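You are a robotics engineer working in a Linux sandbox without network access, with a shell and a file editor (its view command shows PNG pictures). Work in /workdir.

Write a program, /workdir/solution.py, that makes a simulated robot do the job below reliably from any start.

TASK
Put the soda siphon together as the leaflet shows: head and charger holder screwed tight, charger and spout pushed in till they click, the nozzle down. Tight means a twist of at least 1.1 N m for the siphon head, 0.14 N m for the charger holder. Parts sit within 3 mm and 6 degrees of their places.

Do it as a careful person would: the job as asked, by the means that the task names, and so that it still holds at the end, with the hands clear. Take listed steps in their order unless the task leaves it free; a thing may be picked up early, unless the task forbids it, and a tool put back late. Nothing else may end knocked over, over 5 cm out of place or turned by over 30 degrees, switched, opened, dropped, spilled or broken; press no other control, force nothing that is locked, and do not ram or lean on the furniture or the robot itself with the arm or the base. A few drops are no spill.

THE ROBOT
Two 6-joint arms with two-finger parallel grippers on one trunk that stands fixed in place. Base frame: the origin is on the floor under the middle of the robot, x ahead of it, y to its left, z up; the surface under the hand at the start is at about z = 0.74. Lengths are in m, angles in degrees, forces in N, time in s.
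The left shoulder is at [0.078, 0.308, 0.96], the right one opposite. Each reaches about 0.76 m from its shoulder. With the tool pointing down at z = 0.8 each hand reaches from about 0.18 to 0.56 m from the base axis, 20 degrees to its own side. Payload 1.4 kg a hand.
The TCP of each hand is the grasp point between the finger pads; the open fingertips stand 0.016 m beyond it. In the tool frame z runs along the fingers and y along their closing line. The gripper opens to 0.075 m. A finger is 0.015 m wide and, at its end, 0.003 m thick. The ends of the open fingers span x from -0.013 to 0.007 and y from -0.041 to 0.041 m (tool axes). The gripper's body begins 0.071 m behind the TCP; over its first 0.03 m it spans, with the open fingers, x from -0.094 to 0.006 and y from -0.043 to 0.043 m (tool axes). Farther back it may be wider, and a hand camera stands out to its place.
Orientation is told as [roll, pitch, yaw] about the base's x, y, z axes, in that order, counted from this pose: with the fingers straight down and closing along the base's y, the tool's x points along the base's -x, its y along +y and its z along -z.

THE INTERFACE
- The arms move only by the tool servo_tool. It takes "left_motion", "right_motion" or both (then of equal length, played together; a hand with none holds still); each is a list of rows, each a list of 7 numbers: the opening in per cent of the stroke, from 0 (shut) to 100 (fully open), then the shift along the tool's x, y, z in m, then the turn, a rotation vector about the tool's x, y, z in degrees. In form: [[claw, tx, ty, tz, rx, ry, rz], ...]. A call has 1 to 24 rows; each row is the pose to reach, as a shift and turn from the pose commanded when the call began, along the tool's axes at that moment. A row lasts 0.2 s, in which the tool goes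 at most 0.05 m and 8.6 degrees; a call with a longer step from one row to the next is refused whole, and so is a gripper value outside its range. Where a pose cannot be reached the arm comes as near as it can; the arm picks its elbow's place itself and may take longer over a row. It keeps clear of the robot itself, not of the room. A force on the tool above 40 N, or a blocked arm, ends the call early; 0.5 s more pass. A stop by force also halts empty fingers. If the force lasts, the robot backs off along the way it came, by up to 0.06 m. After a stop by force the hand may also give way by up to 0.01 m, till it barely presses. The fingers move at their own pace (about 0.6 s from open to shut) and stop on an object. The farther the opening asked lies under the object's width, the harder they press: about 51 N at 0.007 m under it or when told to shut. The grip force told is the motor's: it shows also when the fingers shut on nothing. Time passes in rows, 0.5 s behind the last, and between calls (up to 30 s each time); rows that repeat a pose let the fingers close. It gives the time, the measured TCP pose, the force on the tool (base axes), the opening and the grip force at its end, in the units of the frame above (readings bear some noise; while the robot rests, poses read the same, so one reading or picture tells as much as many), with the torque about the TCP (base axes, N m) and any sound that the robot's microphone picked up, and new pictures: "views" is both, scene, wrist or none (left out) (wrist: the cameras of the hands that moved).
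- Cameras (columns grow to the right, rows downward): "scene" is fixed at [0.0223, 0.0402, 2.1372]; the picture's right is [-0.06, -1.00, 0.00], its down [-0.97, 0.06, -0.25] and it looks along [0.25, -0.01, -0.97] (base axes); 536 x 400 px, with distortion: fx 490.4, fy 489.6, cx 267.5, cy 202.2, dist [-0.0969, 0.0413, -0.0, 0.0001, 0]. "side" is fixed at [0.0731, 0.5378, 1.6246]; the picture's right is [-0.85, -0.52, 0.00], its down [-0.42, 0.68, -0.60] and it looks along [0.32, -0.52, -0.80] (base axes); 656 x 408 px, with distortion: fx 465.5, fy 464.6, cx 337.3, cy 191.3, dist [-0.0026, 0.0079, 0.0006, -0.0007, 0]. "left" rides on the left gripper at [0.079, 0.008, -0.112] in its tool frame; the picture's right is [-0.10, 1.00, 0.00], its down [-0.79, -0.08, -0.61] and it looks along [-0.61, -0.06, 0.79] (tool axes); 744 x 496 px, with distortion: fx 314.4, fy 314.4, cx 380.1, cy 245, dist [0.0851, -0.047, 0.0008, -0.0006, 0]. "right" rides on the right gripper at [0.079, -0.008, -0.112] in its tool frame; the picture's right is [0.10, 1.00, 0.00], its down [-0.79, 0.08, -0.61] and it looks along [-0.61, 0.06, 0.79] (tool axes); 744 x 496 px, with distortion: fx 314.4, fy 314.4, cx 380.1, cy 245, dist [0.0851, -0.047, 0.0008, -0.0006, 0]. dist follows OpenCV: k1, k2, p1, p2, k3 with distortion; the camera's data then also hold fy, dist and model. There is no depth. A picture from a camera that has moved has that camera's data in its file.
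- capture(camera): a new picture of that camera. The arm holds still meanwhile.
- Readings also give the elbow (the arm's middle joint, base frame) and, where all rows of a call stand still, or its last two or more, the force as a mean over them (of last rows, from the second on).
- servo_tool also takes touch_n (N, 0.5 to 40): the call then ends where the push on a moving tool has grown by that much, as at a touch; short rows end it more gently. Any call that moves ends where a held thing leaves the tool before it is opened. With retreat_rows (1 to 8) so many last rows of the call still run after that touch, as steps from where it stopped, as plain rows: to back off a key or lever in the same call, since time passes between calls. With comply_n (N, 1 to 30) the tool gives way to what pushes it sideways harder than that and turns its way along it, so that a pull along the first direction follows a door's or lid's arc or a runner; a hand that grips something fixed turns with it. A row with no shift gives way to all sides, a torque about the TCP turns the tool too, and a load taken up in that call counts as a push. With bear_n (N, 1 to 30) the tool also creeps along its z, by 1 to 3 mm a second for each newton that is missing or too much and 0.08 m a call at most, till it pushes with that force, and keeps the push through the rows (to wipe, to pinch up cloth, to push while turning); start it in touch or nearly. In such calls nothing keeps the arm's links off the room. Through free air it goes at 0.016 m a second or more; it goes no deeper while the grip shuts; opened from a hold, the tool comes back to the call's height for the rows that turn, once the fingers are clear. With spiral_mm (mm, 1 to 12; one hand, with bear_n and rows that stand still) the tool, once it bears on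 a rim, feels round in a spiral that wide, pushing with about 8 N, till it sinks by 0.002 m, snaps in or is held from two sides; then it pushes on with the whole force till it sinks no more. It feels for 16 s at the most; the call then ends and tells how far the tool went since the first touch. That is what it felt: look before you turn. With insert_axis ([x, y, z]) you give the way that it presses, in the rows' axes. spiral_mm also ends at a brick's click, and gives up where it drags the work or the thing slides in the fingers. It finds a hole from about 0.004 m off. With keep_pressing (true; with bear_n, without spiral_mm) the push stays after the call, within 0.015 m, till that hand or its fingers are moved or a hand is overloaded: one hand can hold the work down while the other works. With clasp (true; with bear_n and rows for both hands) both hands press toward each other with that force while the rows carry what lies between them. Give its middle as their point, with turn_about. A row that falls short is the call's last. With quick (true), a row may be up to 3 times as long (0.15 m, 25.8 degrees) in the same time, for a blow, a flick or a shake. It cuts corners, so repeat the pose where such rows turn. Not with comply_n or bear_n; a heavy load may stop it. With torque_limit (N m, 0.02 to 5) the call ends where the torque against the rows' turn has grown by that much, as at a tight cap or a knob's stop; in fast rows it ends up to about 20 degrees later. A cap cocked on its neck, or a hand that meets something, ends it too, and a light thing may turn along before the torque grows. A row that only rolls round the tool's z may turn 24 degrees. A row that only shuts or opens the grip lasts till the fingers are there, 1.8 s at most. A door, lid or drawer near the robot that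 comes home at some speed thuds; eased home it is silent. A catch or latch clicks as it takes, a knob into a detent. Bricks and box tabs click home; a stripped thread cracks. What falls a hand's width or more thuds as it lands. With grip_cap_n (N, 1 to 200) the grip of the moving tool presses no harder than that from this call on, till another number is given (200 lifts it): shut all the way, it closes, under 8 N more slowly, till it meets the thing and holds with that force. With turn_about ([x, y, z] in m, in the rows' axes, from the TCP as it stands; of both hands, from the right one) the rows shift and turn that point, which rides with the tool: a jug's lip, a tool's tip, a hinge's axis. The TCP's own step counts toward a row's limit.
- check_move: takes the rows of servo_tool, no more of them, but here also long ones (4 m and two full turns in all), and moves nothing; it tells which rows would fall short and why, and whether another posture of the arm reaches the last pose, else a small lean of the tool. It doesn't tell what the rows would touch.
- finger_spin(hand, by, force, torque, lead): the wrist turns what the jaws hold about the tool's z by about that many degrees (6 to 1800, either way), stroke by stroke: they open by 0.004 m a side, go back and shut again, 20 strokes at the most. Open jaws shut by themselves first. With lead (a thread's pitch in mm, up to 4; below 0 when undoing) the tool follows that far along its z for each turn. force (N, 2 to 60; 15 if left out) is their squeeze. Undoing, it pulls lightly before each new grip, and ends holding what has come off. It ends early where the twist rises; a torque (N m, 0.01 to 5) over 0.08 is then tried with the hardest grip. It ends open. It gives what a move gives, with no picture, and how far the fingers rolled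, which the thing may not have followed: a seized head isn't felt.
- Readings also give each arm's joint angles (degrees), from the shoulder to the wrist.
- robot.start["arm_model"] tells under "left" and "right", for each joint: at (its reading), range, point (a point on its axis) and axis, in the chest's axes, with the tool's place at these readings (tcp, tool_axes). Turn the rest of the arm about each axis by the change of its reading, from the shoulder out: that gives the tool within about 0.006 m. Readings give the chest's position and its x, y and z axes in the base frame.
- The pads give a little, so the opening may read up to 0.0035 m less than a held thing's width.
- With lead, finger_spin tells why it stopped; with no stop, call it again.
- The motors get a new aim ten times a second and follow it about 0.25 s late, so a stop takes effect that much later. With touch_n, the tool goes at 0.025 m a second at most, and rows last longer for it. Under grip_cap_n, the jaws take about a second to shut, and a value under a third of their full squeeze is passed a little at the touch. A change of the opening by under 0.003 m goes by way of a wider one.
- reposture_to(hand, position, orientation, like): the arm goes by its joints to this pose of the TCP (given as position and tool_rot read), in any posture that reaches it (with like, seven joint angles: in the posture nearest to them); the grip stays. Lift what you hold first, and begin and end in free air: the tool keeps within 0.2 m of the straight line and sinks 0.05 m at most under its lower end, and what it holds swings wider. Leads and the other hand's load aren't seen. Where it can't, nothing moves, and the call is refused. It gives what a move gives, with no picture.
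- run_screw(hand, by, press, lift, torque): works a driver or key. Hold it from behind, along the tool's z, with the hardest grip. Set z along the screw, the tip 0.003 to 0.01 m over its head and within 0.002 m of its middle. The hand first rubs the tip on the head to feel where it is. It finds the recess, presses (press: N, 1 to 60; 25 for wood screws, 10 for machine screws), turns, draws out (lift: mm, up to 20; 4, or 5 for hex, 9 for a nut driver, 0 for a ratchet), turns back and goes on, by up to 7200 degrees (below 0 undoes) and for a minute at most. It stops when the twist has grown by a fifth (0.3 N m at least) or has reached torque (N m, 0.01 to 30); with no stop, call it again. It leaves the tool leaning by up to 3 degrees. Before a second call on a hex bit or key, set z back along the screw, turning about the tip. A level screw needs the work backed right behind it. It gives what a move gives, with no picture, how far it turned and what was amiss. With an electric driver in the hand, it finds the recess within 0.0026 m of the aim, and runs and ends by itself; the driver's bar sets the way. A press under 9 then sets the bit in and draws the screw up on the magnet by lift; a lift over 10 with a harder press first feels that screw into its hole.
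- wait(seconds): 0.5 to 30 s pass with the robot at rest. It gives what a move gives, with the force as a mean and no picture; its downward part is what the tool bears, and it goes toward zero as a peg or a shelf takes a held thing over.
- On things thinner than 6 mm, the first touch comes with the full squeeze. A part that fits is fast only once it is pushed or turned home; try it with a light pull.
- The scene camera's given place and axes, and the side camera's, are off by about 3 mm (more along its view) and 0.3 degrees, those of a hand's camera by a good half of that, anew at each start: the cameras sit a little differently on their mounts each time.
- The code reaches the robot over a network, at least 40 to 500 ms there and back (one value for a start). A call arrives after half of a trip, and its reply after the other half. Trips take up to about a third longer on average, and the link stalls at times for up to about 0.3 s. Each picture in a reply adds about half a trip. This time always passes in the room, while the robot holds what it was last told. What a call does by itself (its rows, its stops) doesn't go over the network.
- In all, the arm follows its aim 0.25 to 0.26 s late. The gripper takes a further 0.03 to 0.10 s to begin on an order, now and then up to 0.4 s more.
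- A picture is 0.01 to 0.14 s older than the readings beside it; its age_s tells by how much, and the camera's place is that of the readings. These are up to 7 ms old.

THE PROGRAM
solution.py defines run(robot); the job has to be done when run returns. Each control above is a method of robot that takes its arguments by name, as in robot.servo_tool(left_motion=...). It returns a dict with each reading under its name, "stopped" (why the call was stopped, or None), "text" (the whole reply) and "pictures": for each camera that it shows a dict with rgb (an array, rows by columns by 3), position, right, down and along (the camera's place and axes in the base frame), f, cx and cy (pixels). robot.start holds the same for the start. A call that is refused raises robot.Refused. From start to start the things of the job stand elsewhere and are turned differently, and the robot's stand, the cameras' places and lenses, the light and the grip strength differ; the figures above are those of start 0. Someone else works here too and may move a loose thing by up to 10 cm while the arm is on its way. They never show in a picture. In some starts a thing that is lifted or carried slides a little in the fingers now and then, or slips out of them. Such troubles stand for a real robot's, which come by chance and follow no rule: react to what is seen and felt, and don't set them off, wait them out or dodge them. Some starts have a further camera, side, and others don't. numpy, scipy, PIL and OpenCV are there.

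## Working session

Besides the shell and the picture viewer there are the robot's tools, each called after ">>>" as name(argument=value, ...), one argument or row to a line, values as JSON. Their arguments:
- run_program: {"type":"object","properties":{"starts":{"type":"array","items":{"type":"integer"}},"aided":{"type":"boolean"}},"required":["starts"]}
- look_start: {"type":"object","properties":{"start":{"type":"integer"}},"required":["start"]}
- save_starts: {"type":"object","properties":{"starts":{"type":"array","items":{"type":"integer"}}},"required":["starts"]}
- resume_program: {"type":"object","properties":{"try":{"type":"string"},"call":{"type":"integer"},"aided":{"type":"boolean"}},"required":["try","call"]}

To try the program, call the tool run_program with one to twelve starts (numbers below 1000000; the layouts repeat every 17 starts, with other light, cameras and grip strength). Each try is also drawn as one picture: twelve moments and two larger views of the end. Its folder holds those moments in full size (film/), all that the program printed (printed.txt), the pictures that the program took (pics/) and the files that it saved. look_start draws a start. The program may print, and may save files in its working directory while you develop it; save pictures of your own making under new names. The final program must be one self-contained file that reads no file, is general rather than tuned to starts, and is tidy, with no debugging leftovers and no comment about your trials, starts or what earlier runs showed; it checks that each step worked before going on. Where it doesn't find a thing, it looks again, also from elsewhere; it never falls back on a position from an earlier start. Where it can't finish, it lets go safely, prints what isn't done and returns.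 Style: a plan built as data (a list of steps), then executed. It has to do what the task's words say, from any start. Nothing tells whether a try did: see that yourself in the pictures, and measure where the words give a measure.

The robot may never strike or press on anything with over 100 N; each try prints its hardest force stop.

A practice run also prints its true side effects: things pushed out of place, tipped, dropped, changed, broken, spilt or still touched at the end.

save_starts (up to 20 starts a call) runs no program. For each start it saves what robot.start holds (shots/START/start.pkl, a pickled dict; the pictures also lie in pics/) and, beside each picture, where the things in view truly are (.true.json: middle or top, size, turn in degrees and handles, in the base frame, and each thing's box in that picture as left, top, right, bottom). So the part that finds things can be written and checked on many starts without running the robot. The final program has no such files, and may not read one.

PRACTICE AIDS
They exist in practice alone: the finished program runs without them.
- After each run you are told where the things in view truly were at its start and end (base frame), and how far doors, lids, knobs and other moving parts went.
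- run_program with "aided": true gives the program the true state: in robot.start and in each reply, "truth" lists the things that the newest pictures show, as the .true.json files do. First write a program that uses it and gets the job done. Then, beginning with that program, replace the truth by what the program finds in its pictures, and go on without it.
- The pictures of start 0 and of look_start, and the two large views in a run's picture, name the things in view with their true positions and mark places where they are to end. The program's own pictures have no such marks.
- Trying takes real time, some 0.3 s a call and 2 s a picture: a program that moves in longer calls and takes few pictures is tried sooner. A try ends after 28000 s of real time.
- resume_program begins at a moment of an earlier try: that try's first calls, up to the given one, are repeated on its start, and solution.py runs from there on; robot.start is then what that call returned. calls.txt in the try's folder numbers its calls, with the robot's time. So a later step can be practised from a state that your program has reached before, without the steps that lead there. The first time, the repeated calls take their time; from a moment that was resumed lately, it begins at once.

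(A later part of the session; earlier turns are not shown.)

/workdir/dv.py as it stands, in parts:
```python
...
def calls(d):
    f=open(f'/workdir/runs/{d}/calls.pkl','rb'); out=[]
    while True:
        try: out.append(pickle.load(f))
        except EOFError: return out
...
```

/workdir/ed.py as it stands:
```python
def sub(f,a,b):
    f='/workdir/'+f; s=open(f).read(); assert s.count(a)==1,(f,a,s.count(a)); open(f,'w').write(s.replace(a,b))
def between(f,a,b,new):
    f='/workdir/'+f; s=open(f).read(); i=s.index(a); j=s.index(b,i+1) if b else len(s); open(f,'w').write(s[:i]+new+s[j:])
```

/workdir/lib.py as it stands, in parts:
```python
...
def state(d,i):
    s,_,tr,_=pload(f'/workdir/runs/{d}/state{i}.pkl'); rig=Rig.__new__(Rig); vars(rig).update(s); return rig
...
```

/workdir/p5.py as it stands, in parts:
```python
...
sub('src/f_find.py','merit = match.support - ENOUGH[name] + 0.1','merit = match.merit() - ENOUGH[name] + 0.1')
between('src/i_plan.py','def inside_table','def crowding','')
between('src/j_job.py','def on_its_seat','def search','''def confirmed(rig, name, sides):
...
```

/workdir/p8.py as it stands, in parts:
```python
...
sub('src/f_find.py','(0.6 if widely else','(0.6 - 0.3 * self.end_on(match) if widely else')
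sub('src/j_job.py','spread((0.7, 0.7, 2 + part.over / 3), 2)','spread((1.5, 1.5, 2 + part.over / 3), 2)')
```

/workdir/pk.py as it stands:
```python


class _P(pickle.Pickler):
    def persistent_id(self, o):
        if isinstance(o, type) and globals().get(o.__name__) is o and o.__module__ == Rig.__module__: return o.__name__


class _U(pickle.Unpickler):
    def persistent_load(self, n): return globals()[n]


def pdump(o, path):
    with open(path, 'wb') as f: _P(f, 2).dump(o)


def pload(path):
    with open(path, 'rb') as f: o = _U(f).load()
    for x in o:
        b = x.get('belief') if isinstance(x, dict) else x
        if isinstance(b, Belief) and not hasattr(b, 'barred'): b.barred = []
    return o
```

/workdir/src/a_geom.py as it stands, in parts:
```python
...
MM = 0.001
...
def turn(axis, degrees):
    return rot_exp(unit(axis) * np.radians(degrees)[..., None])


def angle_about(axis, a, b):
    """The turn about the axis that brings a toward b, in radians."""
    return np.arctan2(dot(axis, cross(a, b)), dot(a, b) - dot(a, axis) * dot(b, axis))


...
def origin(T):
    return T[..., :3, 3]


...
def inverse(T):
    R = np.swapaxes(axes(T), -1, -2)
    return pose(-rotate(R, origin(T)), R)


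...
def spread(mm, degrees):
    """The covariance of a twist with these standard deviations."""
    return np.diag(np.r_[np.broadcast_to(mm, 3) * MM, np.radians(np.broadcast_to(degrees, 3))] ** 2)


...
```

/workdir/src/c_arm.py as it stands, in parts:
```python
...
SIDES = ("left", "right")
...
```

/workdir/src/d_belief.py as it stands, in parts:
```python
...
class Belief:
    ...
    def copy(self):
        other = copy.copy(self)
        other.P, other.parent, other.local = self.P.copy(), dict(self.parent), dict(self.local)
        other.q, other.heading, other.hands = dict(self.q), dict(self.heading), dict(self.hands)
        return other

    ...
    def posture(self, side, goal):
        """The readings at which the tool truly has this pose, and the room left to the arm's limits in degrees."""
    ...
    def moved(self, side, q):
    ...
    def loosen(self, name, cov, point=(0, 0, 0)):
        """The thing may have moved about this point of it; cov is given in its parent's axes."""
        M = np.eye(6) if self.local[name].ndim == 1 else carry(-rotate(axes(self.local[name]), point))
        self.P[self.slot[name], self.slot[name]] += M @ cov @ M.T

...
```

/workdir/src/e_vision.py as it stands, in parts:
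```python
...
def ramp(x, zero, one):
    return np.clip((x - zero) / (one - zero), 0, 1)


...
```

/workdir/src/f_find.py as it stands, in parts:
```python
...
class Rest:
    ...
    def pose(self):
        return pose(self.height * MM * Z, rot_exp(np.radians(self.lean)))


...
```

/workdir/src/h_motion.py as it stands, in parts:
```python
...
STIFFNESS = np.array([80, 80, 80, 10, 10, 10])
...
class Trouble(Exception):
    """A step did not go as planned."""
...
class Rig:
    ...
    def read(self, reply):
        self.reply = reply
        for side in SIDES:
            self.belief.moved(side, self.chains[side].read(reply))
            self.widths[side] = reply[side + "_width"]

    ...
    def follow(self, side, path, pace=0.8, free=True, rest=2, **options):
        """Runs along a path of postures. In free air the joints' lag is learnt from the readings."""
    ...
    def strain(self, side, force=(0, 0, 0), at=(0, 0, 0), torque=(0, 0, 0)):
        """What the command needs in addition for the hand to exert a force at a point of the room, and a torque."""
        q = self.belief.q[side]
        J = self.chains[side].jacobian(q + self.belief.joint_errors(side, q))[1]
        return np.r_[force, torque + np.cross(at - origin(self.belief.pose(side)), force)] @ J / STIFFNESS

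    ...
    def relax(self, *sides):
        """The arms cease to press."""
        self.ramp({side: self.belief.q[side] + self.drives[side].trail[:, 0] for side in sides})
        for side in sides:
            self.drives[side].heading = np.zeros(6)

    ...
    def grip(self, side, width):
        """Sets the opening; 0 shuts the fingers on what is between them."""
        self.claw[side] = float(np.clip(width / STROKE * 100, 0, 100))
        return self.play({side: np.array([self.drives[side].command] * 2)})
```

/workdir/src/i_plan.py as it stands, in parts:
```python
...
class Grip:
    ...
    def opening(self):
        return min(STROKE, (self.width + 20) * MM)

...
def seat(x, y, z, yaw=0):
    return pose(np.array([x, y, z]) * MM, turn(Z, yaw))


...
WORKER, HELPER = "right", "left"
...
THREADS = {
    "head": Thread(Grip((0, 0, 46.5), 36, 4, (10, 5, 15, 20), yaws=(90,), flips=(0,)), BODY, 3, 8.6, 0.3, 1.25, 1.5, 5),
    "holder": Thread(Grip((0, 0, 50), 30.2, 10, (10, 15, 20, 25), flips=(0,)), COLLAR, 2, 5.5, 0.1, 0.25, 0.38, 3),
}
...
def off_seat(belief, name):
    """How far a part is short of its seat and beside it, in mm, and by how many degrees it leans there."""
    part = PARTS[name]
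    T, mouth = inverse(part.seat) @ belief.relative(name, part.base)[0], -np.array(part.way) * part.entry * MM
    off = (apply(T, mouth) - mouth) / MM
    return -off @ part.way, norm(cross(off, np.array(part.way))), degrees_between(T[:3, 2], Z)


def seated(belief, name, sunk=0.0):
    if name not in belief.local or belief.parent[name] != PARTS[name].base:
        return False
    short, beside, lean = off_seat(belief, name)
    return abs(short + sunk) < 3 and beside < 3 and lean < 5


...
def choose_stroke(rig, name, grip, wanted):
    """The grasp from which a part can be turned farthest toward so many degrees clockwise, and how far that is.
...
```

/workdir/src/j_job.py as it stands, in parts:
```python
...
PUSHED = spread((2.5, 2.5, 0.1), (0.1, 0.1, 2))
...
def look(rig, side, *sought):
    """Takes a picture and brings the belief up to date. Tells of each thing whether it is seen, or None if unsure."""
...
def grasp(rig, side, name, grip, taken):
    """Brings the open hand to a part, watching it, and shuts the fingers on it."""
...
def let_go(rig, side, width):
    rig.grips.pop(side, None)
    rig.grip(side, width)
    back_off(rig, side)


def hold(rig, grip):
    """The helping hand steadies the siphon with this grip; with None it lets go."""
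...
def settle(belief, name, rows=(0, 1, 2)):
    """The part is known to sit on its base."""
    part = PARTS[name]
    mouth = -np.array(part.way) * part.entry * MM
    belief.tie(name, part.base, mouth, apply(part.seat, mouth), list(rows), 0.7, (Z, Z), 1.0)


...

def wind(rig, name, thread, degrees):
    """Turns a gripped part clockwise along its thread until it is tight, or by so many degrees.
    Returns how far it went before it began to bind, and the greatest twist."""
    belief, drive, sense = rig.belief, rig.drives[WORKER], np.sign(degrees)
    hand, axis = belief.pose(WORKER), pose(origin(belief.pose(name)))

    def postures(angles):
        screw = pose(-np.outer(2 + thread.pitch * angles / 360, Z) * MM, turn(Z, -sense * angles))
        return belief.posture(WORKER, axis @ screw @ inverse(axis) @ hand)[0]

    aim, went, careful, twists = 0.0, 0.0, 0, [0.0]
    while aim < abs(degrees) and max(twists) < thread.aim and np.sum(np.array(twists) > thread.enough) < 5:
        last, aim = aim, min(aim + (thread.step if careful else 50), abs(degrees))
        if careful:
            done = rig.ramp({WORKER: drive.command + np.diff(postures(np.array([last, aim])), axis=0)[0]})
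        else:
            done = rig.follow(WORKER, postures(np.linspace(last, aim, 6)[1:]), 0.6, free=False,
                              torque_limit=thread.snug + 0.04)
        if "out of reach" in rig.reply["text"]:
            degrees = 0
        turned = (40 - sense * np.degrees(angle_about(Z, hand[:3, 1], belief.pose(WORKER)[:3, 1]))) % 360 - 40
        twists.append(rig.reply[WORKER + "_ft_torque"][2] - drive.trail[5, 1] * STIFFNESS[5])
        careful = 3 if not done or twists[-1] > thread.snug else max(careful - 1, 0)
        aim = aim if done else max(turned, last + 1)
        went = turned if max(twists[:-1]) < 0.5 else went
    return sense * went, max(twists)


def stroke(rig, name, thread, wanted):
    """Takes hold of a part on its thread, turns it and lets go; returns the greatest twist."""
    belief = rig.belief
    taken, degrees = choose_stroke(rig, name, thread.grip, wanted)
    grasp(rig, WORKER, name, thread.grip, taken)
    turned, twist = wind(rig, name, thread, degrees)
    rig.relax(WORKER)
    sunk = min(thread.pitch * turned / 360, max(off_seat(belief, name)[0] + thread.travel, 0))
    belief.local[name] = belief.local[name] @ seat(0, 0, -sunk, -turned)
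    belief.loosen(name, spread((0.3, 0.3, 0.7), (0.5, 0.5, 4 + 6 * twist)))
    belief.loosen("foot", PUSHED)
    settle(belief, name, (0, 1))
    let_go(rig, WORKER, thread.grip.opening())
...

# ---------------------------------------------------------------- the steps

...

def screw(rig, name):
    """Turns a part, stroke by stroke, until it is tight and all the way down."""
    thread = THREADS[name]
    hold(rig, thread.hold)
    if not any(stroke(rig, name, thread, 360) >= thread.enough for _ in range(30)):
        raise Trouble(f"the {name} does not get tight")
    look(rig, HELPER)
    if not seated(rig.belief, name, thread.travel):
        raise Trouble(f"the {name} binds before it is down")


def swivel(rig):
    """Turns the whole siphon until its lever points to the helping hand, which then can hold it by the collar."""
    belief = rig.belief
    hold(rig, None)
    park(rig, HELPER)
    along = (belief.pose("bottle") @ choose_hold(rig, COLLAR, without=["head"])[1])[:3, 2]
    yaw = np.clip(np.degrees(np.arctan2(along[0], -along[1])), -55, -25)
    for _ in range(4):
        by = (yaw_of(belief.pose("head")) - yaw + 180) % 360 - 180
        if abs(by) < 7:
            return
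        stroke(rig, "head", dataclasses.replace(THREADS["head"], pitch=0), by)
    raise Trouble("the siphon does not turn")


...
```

```bash
cd /workdir && sed -n 592,706p runs/032_start66/log.txt | grep -v "go miss" | sed 's/  */ /g' | cut -c1-210; grep -h "WIND head" runs/031_*/log.txt runs/030_*/log.txt| awk '$8>1.0' | cut -c1-110
```

```text
 #395 819s servo r n2 p[317.6 -40.8 959.7] F[-0.8 -0.5 -1. ] T[0.04, -0.03, 0.01] w56.4/0 
 #396 820s servo r n6 p[317.3 -39.1 968.9] F[-0.6 0.2 -2.6] T[-0.02, -0.07, 0.02] w56.4/0 right hand out of reach, approached as far as the arm can: row 2 (row 2: the arm would meet the other arm; short by 0.01
 #397 LOOK r head=True righ+0.60/0 bott+0.39/1 foot+0.74/2 bloc+0.67/1 char+0.71/1 head+0.35/2 spou+0.38/0
 #398 822s servo r n24 p[316.7 -39.5 969.5] F[ 0.2 0.2 -3.2] T[0.0, -0.07, 0.02] w56.4/0 right hand out of reach, approached as far as the arm can: row 1 (row 1: the arm would meet the other arm; short by 0.017
 #399 827s servo r n16 p[ 374. -248.5 1110.4] F[2. 0.8 3.7] T[0.07, 0.07, 0.01] w56.4/0 
 #400 832s servo r n24 p[ 323. -56.9 1019.9] F[-5.2 -5. -4.1] T[-0.03, -0.08, -0.07] w56.4/0 
 #401 LOOK r head=True righ+0.55/1 hold+0.83/1 head+0.46/2
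 #402 835s servo r n7 p[319. -52.1 970. ] F[ 1.1 -0.3 2.5] T[0.0, 0.09, 0.06] w56.4/0 
 #403 LOOK r head=True righ+0.47/1 bott+0.37/0 foot+0.57/2 hold+0.83/1 head+0.44/1
 #404 838s servo r n4 p[318. -44.9 961.8] F[-0.3 -1.4 1.9] T[0.0, 0.06, 0.08] w56.4/0 
 #405 839s servo r n3 p[318.8 -43.4 960.4] F[ 0.8 -0.6 2.5] T[-0.01, 0.03, 0.11] w56.4/0 
 #406 840s servo r n3 p[317.9 -43.9 957.6] F[-1.5 -3. 0.6] T[0.05, 0.07, 0.06] w56.4/0 
 #407 842s servo r n3 p[317.7 -44.7 957.6] F[-2.7 -3.7 -0.2] T[0.03, -0.03, 0.05] w56.4/0 
 trim False in 3 miss [-0.4 0.4 -1.5] 0.5deg
 #408 843s servo r n2 p[316.7 -46.7 957.7] F[-2.2 -3.5 0.7] T[0.17, -0.01, -0.01] w34.6/59 
 #409 849s servo r n17 p[314.1 -47.3 958. ] F[3.2 2. 1.2] T[-0.02, 0.1, 0.22] w34.6/58 {'torque_limit': 0.33999999999999997} 
 #410 853s servo r n17 p[312.4 -45.8 958. ] F[-0.4 -0.5 -0.4] T[0.07, 0.0, -0.08] w34.5/58 {'torque_limit': 0.33999999999999997} stopped in row 15 (right hand): the torque grew by the amount asked; the commande
 #411 854s servo r n4 p[312.7 -46. 958. ] F[ 0.1 -1.9 -0.9] T[0.05, -0.09, 0.61] w34.5/58 
 #412 856s servo r n4 p[312.3 -47. 958.2] F[-0.5 -1.8 0.9] T[-0.08, -0.05, 0.75] w34.2/57 
 #413 858s servo r n4 p[311.5 -47.2 958.3] F[-0.1 -2.7 0.2] T[-0.02, -0.03, 1.02] w34.2/58 
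 #414 859s servo r n4 p[309.6 -46.7 958.5] F[-1.9 -4.9 -1.9] T[0.04, -0.06, 1.2] w34.2/57 
 #415 860s servo r n4 p[308.1 -46.7 958.1] F[-3. -6. -2.6] T[0.07, -0.08, 1.28] w34.5/58 
 #416 862s servo r n4 p[307.5 -46.3 958.2] F[-2.8 -5.8 -2.3] T[0.06, -0.03, 1.37] w34.4/58 
 #417 864s servo r n4 p[306.2 -46.2 958.6] F[-3. -6.2 -3. ] T[0.0, 0.04, 1.4] w34.6/57 
 #418 865s servo r n4 p[306.4 -44.8 959.2] F[-4. -6.3 -3.6] T[0.15, -0.04, 1.17] w35.1/58 
 #419 866s servo r n4 p[305.9 -44.3 959.3] F[-4. -6. -3.3] T[0.1, 0.06, 0.86] w35.1/58 
 #420 868s servo r n4 p[305.8 -43.4 958.8] F[-4.5 -5.7 -2.9] T[0.11, 0.08, 0.38] w34.3/58 
 #421 870s servo r n4 p[306. -42.8 958.8] F[-4.2 -4.5 -3.1] T[0.08, 0.05, 0.79] w34.4/57 
 #422 871s servo r n4 p[305.5 -41.9 958.8] F[-3.5 -5.2 -3.3] T[0.09, 0.03, 1.22] w34.5/58 
 #423 872s servo r n4 p[304.8 -40.6 958.6] F[-4.8 -5.6 -4. ] T[0.1, -0.02, 1.01] w34.9/58 
 #424 874s servo r n4 p[304.7 -39.9 958.8] F[-4.7 -4.8 -3.7] T[0.08, -0.04, 1.09] w34.8/58 
 #425 876s servo r n4 p[305.1 -38.4 958.6] F[-5.3 -4.8 -3.4] T[0.15, -0.03, 0.94] w34.4/58 
 #426 877s servo r n3 p[304.9 -38.5 958.7] F[-4.6 -4.8 -3.5] T[0.18, -0.01, 1.24] w34.4/58 
 WIND head plan 170 went 94 twist 1.29 friction 0.11 short -6.8 (77.0, 0.897, 1)
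 #427 878s servo r n4 p[304.7 -36.5 959. ] F[1.7 1.8 1.3] T[0.0, 0.13, 0.05] w34.4/58 
 #428 880s servo r n2 p[304.1 -37.7 958.9] F[1.8 1.8 2.1] T[-0.02, 0.02, -0.03] w55.5/0 
 #429 882s servo r n6 p[297. -29.9 995.5] F[ 1.3 0.2 -2.1] T[0.01, -0.06, 0.05] w55.5/0 
 #430 LOOK r head=True righ+0.58/0 bott?0.23/1 foot+0.68/2 bloc+0.64/1 char+0.67/1 head+0.42/3 spou+0.49/0
 #431 LOOK l left+0.58/1 bott?0.21/2 foot+0.57/1 hold+0.74/1 head+0.38/1
!! TROUBLE after call 431: the head binds before it is down < screw
 foot on None [315. -47.2 740. ] tilt 0.1 yaw 33 true [0.327, -0.043, 0.751] z[0.74, 0.762] tilt 0 yaw 139.0
 bottle on foot [-0.9 -0.2 5.5] tilt 0.2 yaw 136 true [0.327, -0.04, 0.828] z[0.744, 0.912] tilt 2 yaw -66.0
 sleeve on bottle [ 0.3 -0. 114.9] tilt 0.2 yaw -119 true [0.326, -0.039, 0.889] z[0.86, 0.918] tilt 2 yaw -62.0
 tube on sleeve [ 0.4 -1. -93.6] tilt 0.1 yaw 0 true [0.326, -0.04, 0.852] z[0.766, 0.938] tilt 2 yaw -44.0
 gasket on tube [ -1.6 -0.5 155.3] tilt 0.5 yaw 15 true [0.327, -0.038, 0.925] z[0.921, 0.929] tilt 2 yaw -110.0
 head on bottle [ 2.3 -4.7 154.1] tilt 1.8 yaw 78 true [0.319, -0.014, 0.932] z[0.897, 0.968] tilt 2 yaw 77.0
 #432 886s servo r n10 p[ 377.9 -117.9 1100.5] F[-0.4 1.3 -2.4] T[0.04, 0.08, 0.0] w55.5/0 
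 #433 892s servo r n24 p[ 352.5 -91.8 1038.6] F[ 0.9 -1.4 3.2] T[-0.01, -0.07, -0.08] w55.5/0 
 #434 895s servo r n12 p[ 329.6 -44.2 1009.8] F[-0.6 -0.7 1.7] T[0.03, 0.0, -0.37] w55.5/0 
 #435 LOOK r head=True righ+0.39/0 bott+0.40/2 foot?0.19/2 bloc+0.69/1 char+0.62/0 head+0.53/2 spou+0.51/0
 #436 898s servo r n8 p[318.6 -42.4 972. ] F[-4.4 -3.9 -2.5] T[0.02, 0.03, -0.44] w55.5/0 
 #437 LOOK r head=True righ+0.39/1 bott+0.39/1 foot?0.18/1 bloc+0.70/1 char+0.62/1 head+0.48/0 spou+0.47/1
 #438 901s servo r n5 p[318.1 -40.7 961.4] F[-4.7 -4.3 -2.4] T[-0.03, -0.04, -0.44] w55.5/0 
 trim True in 0 miss [-0.1 0.3 1.8] 0.9deg
 #439 903s servo r n2 p[318.1 -40.7 961.5] F[-4.4 -4.2 -1.1] T[0.03, -0.07, -0.39] w35.0/58 
 #440 904s servo r n17 p[318.4 -40.7 961.7] F[0.8 0.2 0.3] T[0.04, 0.04, -0.02] w35.0/59 {'torque_limit': 0.33999999999999997} stopped in row 4 (right hand): the torque grew by the amount asked; the commanded p
 #441 906s servo r n4 p[318.7 -40.9 961.9] F[ 1. -0.5 0.6] T[0.04, -0.03, 0.69] w35.0/58 
 #442 907s servo r n4 p[317. -40.7 961.8] F[-3.3 -4.6 -1.4] T[-0.01, -0.01, 0.9] w34.7/58 
 #443 909s servo r n4 p[315.8 -40.8 961.6] F[-4.9 -5. -2.3] T[0.03, -0.02, 0.31] w34.4/58 
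 #444 910s servo r n4 p[316.2 -40.9 961.6] F[-5.2 -6.2 -2.7] T[0.09, -0.1, 0.69] w33.9/58 
 #445 912s servo r n4 p[316.6 -40.5 961.5] F[-4.9 -6. -1.9] T[0.05, -0.12, 1.18] w34.0/58 
 #446 913s servo r n4 p[316.1 -40.6 961.5] F[-5. -5.7 0.1] T[-0.1, -0.06, 1.25] w34.2/58 
 #447 915s servo r n4 p[316.1 -40.6 961.7] F[-5.1 -6.6 -0.8] T[0.04, 0.0, 1.25] w34.9/57 
 #448 916s servo r n4 p[315.4 -39.9 961.6] F[-5.5 -5.2 -0. ] T[0.08, -0.01, 0.99] w34.8/58 
 #449 918s servo r n4 p[315.3 -38.8 961.2] F[-5. -4.4 0. ] T[0.02, -0.03, 1.09] w34.8/58 
 #450 919s servo r n4 p[315.4 -37.8 961.7] F[-5.8 -6.1 -1.1] T[0.08, -0.05, 1.49] w34.8/58 
 #451 920s servo r n3 p[315.5 -36.1 962.1] F[-5.6 -5.7 -0.9] T[0.14, -0.02, 1.65] w35.0/58 
 WIND head plan 220 went 1 twist 1.53 friction 0.12 short -6.4 (72.0, 0.893, 5)
 #452 922s servo r n5 p[314.5 -34.5 962.1] F[-1.7 -2.2 -0.1] T[0.1, 0.06, 0.09] w35.0/58 
 #453 924s servo r n2 p[314.7 -34.6 962.1] F[-2.1 -2. -1.2] T[-0.01, 0.0, 0.04] w55.8/0 
 #454 925s servo r n6 p[ 318.1 -38.4 1000.6] F[-0.6 0.6 -2.9] T[0.06, -0.06, -0.05] w55.8/0 
 #455 LOOK r head=True righ+0.46/1 bott+0.34/0 foot?0.21/1 hold+0.79/1 head+0.47/2
 #456 LOOK l left+0.55/2 hold+0.73/1 head?0.15/2
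!! TROUBLE after call 456: the head binds before it is down < screw
 foot on None [315.3 -42.4 740. ] tilt 0.2 yaw 30 true [0.325, -0.045, 0.751] z[0.74, 0.762] tilt 0 yaw 137.0
 bottle on foot [-1. -0.2 5.5] tilt 0.3 yaw 134 true [0.326, -0.04, 0.829] z[0.744, 0.915] tilt 5 yaw -69.0
 sleeve on bottle [ 0.3 -0. 114.9] tilt 0.2 yaw -121 true [0.327, -0.036, 0.89] z[0.86, 0.919] tilt 5 yaw -65.0
 tube on sleeve [ 0.4 -1. -93.6] tilt 0.1 yaw -2 true [0.326, -0.038, 0.853] z[0.766, 0.94] tilt 5 yaw -48.0
 gasket on tube [ -1.6 -0.5 155.3] tilt 0.5 yaw 13 true [0.327, -0.033, 0.926] z[0.921, 0.931] tilt 5 yaw -113.0
 head on bottle [ -1.7 -1.9 157.9] tilt 5.1 yaw 72 true [0.322, -0.009, 0.932] z[0.894, 0.97] tilt 5 yaw 72.0
 #457 930s servo r n7 p[ 337. -42.9 1013.6] F[4.3 4.8 3.2] T[-0.1, 0.04, -0.04] w55.8/0 
 #458 LOOK r head=True righ+0.45/1 bott+0.39/0 foot?0.13/0 bloc+0.70/1 head+0.46/1 spou+0.51/1
 #459 933s servo r n8 p[327.3 -39.7 970.9] F[-4.6 -5.5 -3.1] T[-0.02, -0.1, 0.0] w55.8/0 
 #460 LOOK r head=True righ+0.33/1 bott+0.36/1 bloc+0.71/1 head+0.37/1 spou+0.49/1
 #461 937s servo r n12 p[320.8 -37.6 961.4] F[-5. -5.7 -3.3] T[0.06, 0.0, 0.05] w55.8/0 
 trim True in 0 miss [-0.5 -0.3 0.5] 0.5deg
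 #462 939s servo r n2 p[320.8 -37.6 961.4] F[-5.2 -6.2 -0.8] T[0.15, 0.02, 0.01] w34.0/57 
 #463 940s servo r n17 p[320.4 -37.5 961.4] F[-3.1 -1.5 0.3] T[0.0, -0.02, -0.04] w34.2/57 {'torque_limit': 0.33999999999999997} stopped in row 3 (right hand): the torque grew by the amount asked; the commanded
 #464 941s servo r n4 p[321.5 -37.1 961.3] F[2.6 1.5 2.1] T[-0.07, 0.03, 0.71] w34.2/57 
 #465 943s servo r n4 p[320.1 -36.5 961.4] F[4.9 3.7 4.7] T[0.03, 0.02, 1.12] w34.2/58 
 #466 944s servo r n4 p[319.3 -35.8 961.5] F[4.7 2.8 4.2] T[0.02, 0.09, 1.48] w34.4/58 
 #467 946s servo r n4 p[318.6 -34.6 961.3] F[4.7 5. 4.4] T[-0.01, 0.12, 1.08] w34.7/58 
 #468 947s servo r n4 p[318.2 -33.9 961.2] F[4.4 5.6 4.5] T[-0.06, 0.05, 0.91] w34.7/58 
 #469 949s servo r n4 p[318.1 -33.2 961. ] F[4.2 4.7 4.5] T[0.07, 0.03, 0.93] w34.9/58 
 #470 950s servo r n4 p[318.9 -30.7 960.9] F[4. 3.6 3.8] T[0.24, 0.05, 1.41] w34.7/58 
 #471 952s servo r n4 p[320.1 -27.9 960.9] F[3.8 4.3 3.6] T[0.18, -0.01, 1.46] w34.8/58 
 #472 953s servo r n4 p[320.4 -26.5 960.5] F[4.8 4.9 3.8] T[0.15, 0.12, 1.55] w35.0/59 
 #473 955s servo r n4 p[322. -23.9 960.2] F[4.1 4.7 2.9] T[0.11, -0.02, 1.76] w35.1/58 
 WIND head plan 190 went 1 twist 1.63 friction 0.13 short -4.8 (65.0, 0.886, 12)
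 #474 957s servo r n5 p[322.5 -23.4 960.1] F[-3.7 -2.9 -0.4] T[0.14, 0.11, 0.14] w34.8/58 
 #475 958s servo r n2 p[322.3 -23.9 960.1] F[-3.6 -2.4 -2.5] T[0.08, 0.0, 0.03] w55.9/0 
 #476 960s servo r n8 p[329.8 -36.3 997.1] F[-6.4 -3.6 -3.5] T[0.04, -0.02, -0.06] w55.9/0 
 #477 LOOK r head=False righ+0.46/1 hold+0.83/1 head!0.08/2
 #478 LOOK l left+0.03/0 bott?0.02/0 hold+0.45/1 head?0.05/2
   WIND head plan 185 went 96 twist 1.59 friction 0.09 short -6.7 (57.0, 0.897, 1)
   WIND head plan 180 went 22 twist 1.44 friction 0.08 short -7.6 (-14.0, 0.898, 1)
   WIND head plan 180 went 163 twist 1.12 friction 0.10 short -7.4 (-149.0, 0.898, 0)
   WIND head plan 195 went 4 twist 1.67 friction 0.11 short -8.6 (-160.0, 0.898, 1)
   WIND head plan 195 went 5 twist 1.46 friction 0.11 short -7.8 (15.0, 0.898, 0)
   WIND head plan 175 went 74 twist 1.53 friction 0.09 short -8.0 (96.0, 0.895, 3)
   WIND head plan 180 went 66 twist 1.59 friction 0.10 short -8.0 (116.0, 0.896, 2)
   WIND head plan 175 went 51 twist 1.51 friction 0.10 short -6.7 (116.0, 0.895, 3)
   WIND head plan 185 went 17 twist 1.51 friction 0.11 short -9.0 (-11.0, 0.897, 1)
   WIND head plan 190 went 5 twist 1.66 friction 0.10 short -8.3 (-24.0, 0.898, 1)
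   WIND head plan 190 went 22 twist 1.72 friction 0.11 short -8.1 (-11.0, 0.898, 0)
   WIND head plan 195 went 6 twist 1.56 friction 0.11 short -8.1 (180.0, 0.897, 1)
   WIND head plan 185 went 22 twist 1.60 friction 0.10 short -8.5 (7.0, 0.898, 1)
```

```bash
cd /workdir && cat /tmp/t48.txt; cat > t50.py <<'EOF'
# final tightening: both hands' readings
from lib import *
import sys,re
for d in sys.argv[1:]:
    txt=open(f'runs/{d}/log.txt').read().split('\n')
    i=[k for k,l in enumerate(txt) if 'WIND head' in l and float(l.split()[7])>1.0][0]
    j=max(k for k in range(i) if 'trim' in txt[k])
    ns=[int(l.split()[0][1:]) for l in txt[j:i] if l.startswith(' #')]
    C={c[0]:c for c in calls(d)}; rig=state(d,8) if os.path.exists(f'runs/{d}/state8.pkl') else state(d,7)
    b=rig.belief; print(d, txt[i][:100]); first=None
    for n in ns[-13:] if len(sys.argv)>2 else ns:
        c=C[n]; r=c[3]
        for s in SIDES: b.moved(s,c[4][s])
        R,Lh=b.pose('right'),b.pose('left')
        if first is None: first=R.copy(),Lh.copy()
        ang=lambda A,B:np.degrees(angle_about(Z,A[:3,1],B[:3,1]))
        print(f"  {n} R {ang(first[0],R):6.1f} d{np.round((origin(R)-origin(first[0]))*1000,1)} T{r['right_ft_torque'][2]:5.2f} F{np.round(r.get('right_mean force',r['right_force']),1)} w{r['right_width']*1000:.1f}/{r['right_grip_force']:.0f} | L {ang(first[1],Lh):5.1f} d{np.round((origin(Lh)-origin(first[1]))*1000,1)} T{r['left_ft_torque'][2]:5.2f} F{np.round(r['left_force'],1)} w{r['left_width']*1000:.1f}")
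EOF
python3 t50.py 032_start66; python3 t50.py 031_start36 031_start43 031_start46
```

```text
032_start47 21s foot 1 bott 1 slee 1 tube 1 gask 0 head 1 spou 1 char 1 hold 1 bloc 1
032_start66 23s foot 1 bott 0 slee 1 tube 0 gask 1 head 1 spou 1 char 2 hold 1 bloc 1
032_start66    WIND head plan 170 went 94 twist 1.29 friction 0.11 short -6.8 (77.0, 0.897, 1)
  408 R    0.0 d[0. 0. 0.] T-0.01 F[-2.2 -3.5  0.7] w34.6/59 | L   0.0 d[0. 0. 0.] T 0.01 F[0.2 1.6 0.1] w58.5
  409 R  -49.1 d[-2.8 -0.5  0.4] T 0.22 F[3.2 2.  1.2] w34.6/58 | L  -0.0 d[-0.1  0.   0. ] T-0.13 F[-1.1 -0.5 -1.1] w58.5
  410 R  -93.4 d[-4.6  1.1  0.4] T-0.08 F[-0.4 -0.5 -0.4] w34.5/58 | L  -0.1 d[-0.4  0.3 -0.3] T 0.00 F[ 1.5  1.6 -0.3] w58.5
  411 R  -93.8 d[-4.3  0.8  0.4] T 0.61 F[ 0.1 -1.8 -0.9] w34.5/58 | L  -0.1 d[-0.4  0.3 -0.3] T-0.51 F[ 1.1  1.4 -0.8] w58.5
  412 R  -97.9 d[-4.7 -0.2  0.6] T 0.75 F[-0.5 -1.8  0.9] w34.2/57 | L  -0.1 d[-0.4  0.2 -0.4] T-0.65 F[1.8 0.9 0.1] w58.5
  413 R -101.2 d[-5.5 -0.4  0.7] T 1.02 F[-0.1 -2.7  0.2] w34.2/58 | L  -0.1 d[-0.6  0.2 -0.4] T-0.88 F[ 1.5  1.5 -0.4] w58.5
  414 R -105.5 d[-6.2 -1.1  1. ] T 1.20 F[-2.  -4.9 -1.8] w34.2/57 | L  -0.4 d[-1.5  0.3 -0.5] T-0.98 F[1.1 1.1 0.1] w58.5
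  415 R -110.4 d[-7.8 -1.   0.5] T 1.28 F[-3.  -6.  -2.6] w34.5/58 | L  -0.7 d[-2.9 -0.8 -0.2] T-1.02 F[ 0.5  0.5 -0.4] w58.7
  416 R -114.3 d[-8.4 -0.6  0.6] T 1.37 F[-2.8 -5.8 -2.3] w34.4/58 | L  -0.9 d[-3.8 -1.7 -0.3] T-1.12 F[ 0.5 -0.3  0.3] w58.8
  417 R -118.9 d[-9.6 -0.5  1. ] T 1.40 F[-3.  -6.2 -3. ] w34.6/57 | L  -1.2 d[-5.1 -2.6 -0.1] T-1.19 F[ 1.  -0.2 -1.3] w58.8
  418 R -125.4 d[-9.4  0.9  1.6] T 1.17 F[-4.  -6.3 -3.6] w35.1/58 | L  -1.3 d[-5.6 -2.1  0.1] T-1.03 F[0.9 1.3 0.4] w58.8
  419 R -132.4 d[-9.9  1.4  1.7] T 0.86 F[-4.  -6.  -3.3] w35.1/58 | L  -1.3 d[-5.6 -2.2  0.1] T-0.76 F[-0.3  0.6  0.4] w58.8
  420 R -140.1 d[-10.    2.3   1.2] T 0.38 F[-4.5 -5.7 -2.8] w34.3/58 | L  -1.1 d[-4.9 -2.3 -0.1] T-0.36 F[-0.4  1.  -0.1] w58.8
  421 R -142.8 d[-9.7  3.   1.2] T 0.79 F[-4.2 -4.6 -3.1] w34.4/57 | L  -1.0 d[-4.6 -2.3 -0.2] T-0.71 F[0.3 0.6 0.6] w58.8
  422 R -145.6 d[-10.3   3.9   1.2] T 1.22 F[-3.5 -5.2 -3.3] w34.5/58 | L  -1.0 d[-4.6 -2.3 -0.2] T-1.05 F[ 0.6 -1.  -0.1] w58.8
  423 R -151.2 d[-10.9   5.1   1. ] T 1.01 F[-4.8 -5.6 -4. ] w34.9/58 | L  -1.0 d[-4.5 -2.2 -0.2] T-0.95 F[ 0.5 -1.2  0.2] w58.8
  424 R -155.7 d[-11.    5.9   1.2] T 1.09 F[-4.6 -4.8 -3.7] w34.8/58 | L  -1.0 d[-4.5 -2.4 -0.3] T-0.97 F[ 0.3 -1.3 -0.6] w58.8
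  425 R -161.6 d[-10.6   7.4   1. ] T 0.94 F[-5.3 -4.8 -3.4] w34.4/58 | L  -0.9 d[-4.2 -2.5 -0.3] T-0.82 F[ 0.4 -1.4 -0.2] w58.8
  426 R -161.7 d[-10.8   7.3   1.2] T 1.24 F[-4.6 -4.8 -3.5] w34.4/58 | L  -0.9 d[-4.2 -2.5 -0.3] T-1.09 F[-0.2 -0.7 -0.1] w58.8
031_start36    WIND head plan 180 went 22 twist 1.44 friction 0.08 short -7.6 (-14.0, 0.898, 1)
  335 R    0.0 d[0. 0. 0.] T 0.58 F[2.9 1.2 0.7] w34.5/58 | L   0.0 d[0. 0. 0.] T-0.50 F[0.8 0.7 0.3] w58.7
  336 R   -3.5 d[-0.1 -0.   0.1] T 0.82 F[2.7 1.  1.3] w34.4/59 | L   0.0 d[-0.  0. -0.] T-0.72 F[1.7 1.2 0.2] w58.7
  337 R   -7.4 d[ 0.  -0.2  0.1] T 1.07 F[3.5 1.1 1.8] w34.4/59 | L   0.0 d[-0.1  0.  -0. ] T-0.90 F[2.1 1.3 0.4] w58.7
  338 R  -11.2 d[-0.2 -0.  -0.5] T 1.26 F[5.4 3.  4.3] w34.4/58 | L  -0.0 d[-0.2  0.  -0.1] T-1.08 F[ 1.8  1.6 -0.1] w58.7
  339 R  -15.0 d[-0.5  0.4 -0.5] T 1.39 F[3.  0.4 1.1] w34.5/59 | L  -0.0 d[-0.3  0.2 -0. ] T-1.26 F[2.3 0.6 0. ] w58.7
  340 R  -19.4 d[-0.7  0.9 -0.3] T 1.49 F[5.3 2.9 4.3] w34.3/59 | L  -0.1 d[-0.4  0.2 -0. ] T-1.34 F[ 2.4  1.5 -0.9] w58.7
  341 R  -24.3 d[-0.6  1.9 -0.5] T 1.50 F[4.4 2.4 3.2] w34.6/60 | L  -0.1 d[-0.5  0.2 -0. ] T-1.33 F[1.7 0.8 0.2] w58.7
  342 R  -30.9 d[-0.4  3.4 -0.4] T 1.19 F[5.4 4.4 4.4] w34.8/60 | L  -0.1 d[-0.5  0.1 -0. ] T-1.03 F[1.7 1.5 0.2] w58.7
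  343 R  -36.0 d[-1.3  2.4 -0.2] T 1.10 F[3.3 2.5 2.6] w34.5/60 | L  -0.1 d[-0.7  0.1  0.1] T-0.98 F[ 1.4  0.8 -0.2] w58.7
  344 R  -43.4 d[-1.3  1.7 -0.3] T 0.74 F[4.3 3.8 3.8] w34.0/58 | L  -0.2 d[-0.8  0.1  0.1] T-0.64 F[ 1.5  1.6 -0.3] w58.7
  345 R  -46.1 d[-1.   2.  -0.3] T 1.13 F[3.8 3.2 2.6] w34.0/57 | L  -0.1 d[-0.8  0.1  0.1] T-0.99 F[1.  1.7 0.2] w58.7
  346 R  -48.7 d[-0.9  2.4 -0.2] T 1.50 F[4.6 2.7 4. ] w34.3/57 | L  -0.2 d[-0.9 -0.   0.1] T-1.34 F[ 1.9  1.1 -0.9] w58.7
  347 R  -53.3 d[-0.9  2.8 -0.4] T 1.52 F[4.2 2.6 3.7] w34.8/60 | L  -0.3 d[-1.3 -0.2  0.3] T-1.35 F[ 2.   1.3 -0.7] w58.7
031_start43    WIND head plan 195 went 5 twist 1.46 friction 0.11 short -7.8 (15.0, 0.898, 0)
  333 R    0.0 d[0. 0. 0.] T 0.98 F[ 0.6 -1.4  0.6] w34.3/56 | L   0.0 d[0. 0. 0.] T-0.73 F[0.2 0.6 1.1] w59.1
  334 R   -4.0 d[-1.3 -0.1 -0.1] T 1.17 F[ 1.  -1.8  0.1] w34.3/56 | L  -0.1 d[-0.5  0.4  0.2] T-0.95 F[0.1 1.  0.8] w58.7
  335 R   -7.7 d[-2.   0.2 -0. ] T 1.36 F[ 2.  -1.2  1.3] w34.4/56 | L  -0.2 d[-0.8  0.5  0.3] T-1.16 F[1.7 2.3 1.4] w58.7
  336 R  -11.6 d[-2.3  0.6  0. ] T 1.55 F[ 3.  -0.1  1.7] w34.6/57 | L  -0.2 d[-0.9  0.6  0.3] T-1.33 F[0.8 2.  1. ] w58.7
  337 R  -16.9 d[-2.8  1.7 -0. ] T 1.45 F[2.7 0.6 2.2] w34.4/58 | L  -0.3 d[-1.   0.6  0.3] T-1.24 F[2.6 1.7 1.4] w58.7
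  338 R  -22.3 d[-3.2  2.7 -0.1] T 1.33 F[3.4 1.6 2.8] w34.6/58 | L  -0.3 d[-1.   0.6  0.3] T-1.17 F[0.8 1.4 1.3] w58.7
  339 R  -29.0 d[-3.2  1.3 -0.1] T 1.04 F[4.2 2.6 4.1] w34.7/58 | L  -0.3 d[-1.2  0.8  0.3] T-0.86 F[1.5 1.1 1. ] w58.7
  340 R  -35.9 d[-3.2  1.6 -0.1] T 0.71 F[4.8 3.4 4.1] w33.9/55 | L  -0.3 d[-1.2  0.6  0.3] T-0.55 F[0.7 1.9 0.3] w58.7
  341 R  -38.3 d[-3.4  1.9 -0.1] T 1.18 F[3.7 2.2 2.8] w33.7/54 | L  -0.4 d[-1.3  0.6  0.3] T-0.95 F[0.7 1.4 1. ] w58.7
  342 R  -41.3 d[-3.6  2.3 -0.1] T 1.48 F[3.6 1.4 2.8] w33.9/55 | L  -0.4 d[-1.4  0.8  0.7] T-1.27 F[1.5 1.  1. ] w58.7
  343 R  -47.4 d[-5.   3.3  0.1] T 1.23 F[3.5 2.1 2.8] w34.6/58 | L  -0.5 d[-1.5  0.7  0.7] T-1.13 F[ 0.2  0.7 -0.1] w58.7
  344 R  -51.1 d[-4.9  4.4 -0.3] T 1.44 F[3.2 2.  2.5] w34.8/58 | L  -0.5 d[-1.6  0.8  0.7] T-1.26 F[0.4 1.  0.6] w58.7
  345 R  -55.5 d[-4.7  5.1 -0.3] T 1.57 F[3.9 2.2 3.4] w35.2/58 | L  -0.6 d[-1.8  0.8  0.7] T-1.38 F[1.  0.7 0.5] w58.7
031_start46    WIND head plan 175 went 74 twist 1.53 friction 0.09 short -8.0 (96.0, 0.895, 3)
  309 R    0.0 d[0. 0. 0.] T 1.34 F[ 1.  -2.1  1. ] w34.3/49 | L   0.0 d[0. 0. 0.] T-1.09 F[ 0.1  1.1 -0.2] w59.3
  310 R   -4.9 d[-0.5 -1.7  0.1] T 1.39 F[-1.2 -3.9 -1.7] w34.3/49 | L   0.1 d[0.6 0.4 0.1] T-1.20 F[-0.5  0.1  0. ] w59.2
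  311 R  -13.2 d[-1.6 -1.9  0. ] T 0.79 F[-2.8 -4.6 -2.5] w34.5/50 | L  -0.1 d[-0.7 -0.6  0.1] T-0.64 F[0.7 0.2 0.7] w58.7
  312 R  -15.8 d[-2.1 -2.6 -0.1] T 1.29 F[-2.9 -5.7 -3.2] w34.5/50 | L  -0.2 d[-0.9 -0.6  0.3] T-1.09 F[-0.3  0.   0.4] w58.6
  313 R  -22.4 d[-3.1 -2.2  0.9] T 1.04 F[-3.4 -6.9 -3.7] w34.9/50 | L  -0.3 d[-1.4 -0.6  0.4] T-0.95 F[-0.1  1.2 -0.4] w58.6
  314 R  -27.9 d[-1.9 -1.7  0.7] T 0.98 F[-3.3 -6.3 -3.7] w34.9/50 | L  -0.3 d[-1.4 -0.7  0.4] T-0.86 F[-0.1  0.4  0.1] w58.6
  315 R  -34.0 d[-2.  -1.9  0.7] T 0.78 F[-4.1 -6.1 -4. ] w34.5/50 | L  -0.3 d[-1.4 -0.6  0.4] T-0.74 F[ 0.1  0.  -0.8] w58.6
  316 R  -38.8 d[-1.6 -1.   0.9] T 0.83 F[-3.6 -6.9 -4.1] w34.3/47 | L  -0.3 d[-1.4 -0.6  0.4] T-0.71 F[-1.1  1.1  0.2] w58.6
  317 R  -42.0 d[-1.7 -0.9  1.1] T 1.15 F[-3.3 -7.1 -3.6] w33.7/47 | L  -0.4 d[-1.8 -0.5  0.5] T-1.04 F[0.  0.3 0.5] w58.6
  318 R  -45.4 d[-2.  -0.2  1.3] T 1.41 F[-2.7 -7.  -3.6] w34.3/49 | L  -0.5 d[-2.2 -0.1  0.9] T-1.28 F[ 0.1  1.  -0.1] w58.6
  319 R  -51.3 d[-1.  -0.5  1.3] T 1.32 F[-2.6 -7.  -3.5] w34.5/50 | L  -0.5 d[-2.4 -0.1  1. ] T-1.18 F[-0.1  1.2  0.1] w58.6
  320 R  -55.1 d[-0.8 -0.4  1.5] T 1.58 F[-2.3 -7.2 -3.7] w34.9/50 | L  -0.6 d[-2.7  0.   1.1] T-1.39 F[-0.4  1.9 -0.3] w58.6
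  321 R  -59.9 d[-1.5 -1.   1.5] T 1.62 F[-3.  -7.8 -3.6] w35.1/49 | L  -0.8 d[-3.4 -0.3  1.3] T-1.42 F[-0.1  1.9 -0.3] w58.7
```

```bash
cd /workdir && cat /tmp/t48.txt | tail -2; grep -c "crack" runs/03*/log.txt | grep -v ":0"; grep -h "WIND holder" runs/031_*/log.txt runs/030_*/log.txt| awk '$8>0.2' | cut -c1-100; sed -n '/== step 12/,$p' runs/031_start36/log.txt | grep -B7 "WIND holder.*twist 0.[3-9]" | sed 's/  */ /g' | cut -c1-200
```

```text
031_start20 33s foot 0 bott 2 slee 2 tube 1 gask 2 head 1 spou 2 char 3 hold 1 bloc 2
031_start50 25s foot 2 bott 1 slee 1 tube 1 gask 1 head 0 spou 2 char 0 hold 1 bloc 1
   WIND holder plan 225 went 213 twist 0.76 friction 0.10 short -4.3 (-29.0, 0.94, 0)
   WIND holder plan 215 went 80 twist 0.47 friction 0.08 short -5.0 (-43.0, 0.941, 0)
   WIND holder plan 180 went 46 twist 0.46 friction 0.11 short -5.7 (-117.0, 0.94, 0)
   WIND holder plan 155 went 18 twist 0.85 friction 0.12 short -6.1 (109.0, 0.94, 0)
   WIND holder plan 150 went 65 twist 0.52 friction 0.10 short -5.6 (99.0, 0.94, 0)
   WIND holder plan 165 went 133 twist 0.50 friction 0.11 short -5.4 (-131.0, 0.94, 0)
   WIND holder plan 215 went 32 twist 0.69 friction 0.09 short -5.8 (-106.0, 0.94, 1)
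   WIND holder plan 150 went 78 twist 0.61 friction 0.08 short -5.7 (9.0, 0.94, 0)
   WIND holder plan 160 went 149 twist 0.49 friction 0.11 short -5.3 (-11.0, 0.941, 1)
   WIND holder plan 150 went 82 twist 0.56 friction 0.10 short -5.6 (76.0, 0.94, 0)
 go miss [-0.9 0.5 0.2] 0.2deg
 trim True in 0 miss [-0.9 0.5 0.2] 0.2deg
 #553 1173s servo r n2 p[358.3 -66.9 998.2] F[-4.4 -4.6 -1.2] T[0.07, -0.02, 0.03] w28.5/60 
 #554 1177s servo r n17 p[357.6 -66.1 997.8] F[-5.1 -4.5 -0.1] T[0.05, 0.19, 0.09] w28.5/60 {'torque_limit': 0.14} 
 #555 1182s servo r n17 p[357.5 -65.7 998.1] F[ 0.3 0.1 -0.5] T[0.01, 0.08, -0.18] w28.5/60 {'torque_limit': 0.14} stopped in row 12 (right hand): the torque grew by the amount asked; the commanded po
 #556 1183s servo r n3 p[357.6 -65.9 998.1] F[-0.1 -0.2 -0.2] T[0.02, 0.04, 0.19] w28.5/61 
 #557 1184s servo r n3 p[357.5 -66.1 998.1] F[ 0.8 -0.3 0.8] T[0.04, -0.01, 0.55] w28.5/60 
 WIND holder plan 215 went 80 twist 0.47 friction 0.08 short -5.0 (-43.0, 0.941, 0)
```

```bash
cd /workdir && cat > /tmp/e5.py <<'EOF'
from ed import *
between('src/j_job.py', 'def wind(rig', '# ---------------------------------------------------------------- the steps', '''def wind(rig, name, thread, degrees):
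    """Turns a gripped part clockwise along its thread by so many degrees, or until it is tight and the twist
    rises no more. Returns how far it went before it began to bind, and the greatest twist."""
    belief, drive, sense = rig.belief, rig.drives[WORKER], np.sign(degrees)
    hand, axis = belief.pose(WORKER), pose(origin(belief.pose(name)))

    def postures(angles):
        screw = pose(-np.outer(2 + sense * thread.pitch * angles / 360, Z) * MM, turn(Z, -sense * angles))
        return belief.posture(WORKER, axis @ screw @ inverse(axis) @ hand)[0]

    aim, went, careful, borne, twists = 0.0, 0.0, 0, 0.0, [0.0]
    while aim < abs(degrees) and max(twists) < (thread.enough if twists[-1] < max(twists) else thread.aim):
        last, aim = aim, min(aim + (thread.step if careful else 50), abs(degrees))
        if careful:
            more, borne = max(twists[-1], 0) - borne, max(twists[-1], 0)
            step = np.diff(postures(np.array([last, aim])), axis=0)[0] + rig.strain(WORKER, torque=-sense * more * Z)
            done = rig.ramp({WORKER: drive.command + step})
        else:
            done, borne = rig.follow(WORKER, postures(np.linspace(last, aim, 6)[1:]), 0.6, free=False,
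                                     torque_limit=thread.snug + 0.04), 0.0
        if "out of reach" in rig.reply["text"]:
            degrees = 0
        turned = (40 - sense * np.degrees(angle_about(Z, hand[:3, 1], belief.pose(WORKER)[:3, 1]))) % 360 - 40
        twists.append(sense * (rig.reply[WORKER + "_ft_torque"][2] - sense * drive.trail[5, 1] * STIFFNESS[5]))
        careful = 3 if not done or twists[-1] > thread.snug else max(careful - 1, 0)
        aim = aim if done else max(turned, last + 1)
        went = turned if max(twists[:-1]) < 0.5 else went
    return sense * went, max(twists)


def stroke(rig, name, thread, wanted):
    """Takes hold of a part on its thread, turns it and lets go; returns how far it went, and the greatest twist."""
    belief = rig.belief
    hold(rig, thread.hold)
    taken, degrees = choose_stroke(rig, name, thread.grip, wanted)
    grasp(rig, WORKER, name, thread.grip, taken)
    turned, twist = wind(rig, name, thread, degrees)
    rig.relax(WORKER)
    sunk = min(thread.pitch * turned / 360, max(off_seat(belief, name)[0] + thread.travel, 0))
    belief.local[name] = belief.local[name] @ seat(0, 0, -sunk, -turned)
    belief.loosen(name, spread((0.3, 0.3, 0.7), (0.5, 0.5, 4 + 6 * twist)))
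    belief.loosen("foot", PUSHED)
    belief.loosen("bottle", spread((0.5, 0.5, 0.1), (twist, twist, 0)))
    settle(belief, name, (0, 1))
    let_go(rig, WORKER, thread.grip.opening())
    look(rig, WORKER, name)
    return turned, twist


''')
between('src/j_job.py', 'def screw(rig', 'def swivel', '''def screw(rig, name):
    """Turns a part, stroke by stroke, until it is tight and all the way down. If it binds early, it is turned back."""
    thread = THREADS[name]
    for _ in range(30):
        twist = stroke(rig, name, thread, 360)[1]
        if twist >= thread.enough:
            break
        if twist > 0.6:
            hold(rig, None)
    else:
        raise Trouble(f"the {name} does not get tight")
    look(rig, HELPER)
    sunk = -off_seat(rig.belief, name)[0]
    if sunk < thread.travel - 3:
        left = 360 * max(sunk / thread.pitch, 0.5)
        for _ in range(8):
            left += stroke(rig, name, thread, -left)[0] if left > 30 else 0
        raise Trouble(f"the {name} binds before it is down")


''')
sub('src/j_job.py', 'dataclasses.replace(THREADS["head"], pitch=0)', 'dataclasses.replace(THREADS["head"], pitch=0, hold=None)')
sub('src/i_plan.py', '0.3, 1.25, 1.5, 5)', '0.3, 1.3, 1.5, 4)')
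sub('src/i_plan.py', '''def seated(belief, name, sunk=0.0):''', '''def seated(belief, name):''')
sub('src/i_plan.py', 'abs(short + sunk) < 3', 'abs(short) < 3')
EOF
PYTHONPATH=. python3 /tmp/e5.py; grep -n "seated(" src/*.py
```

```text
src/i_plan.py:133:def seated(belief, name):
src/j_job.py:414:        if not seated(belief, name):
src/j_job.py:496:        if seated(belief, name) and not part.snaps:
```

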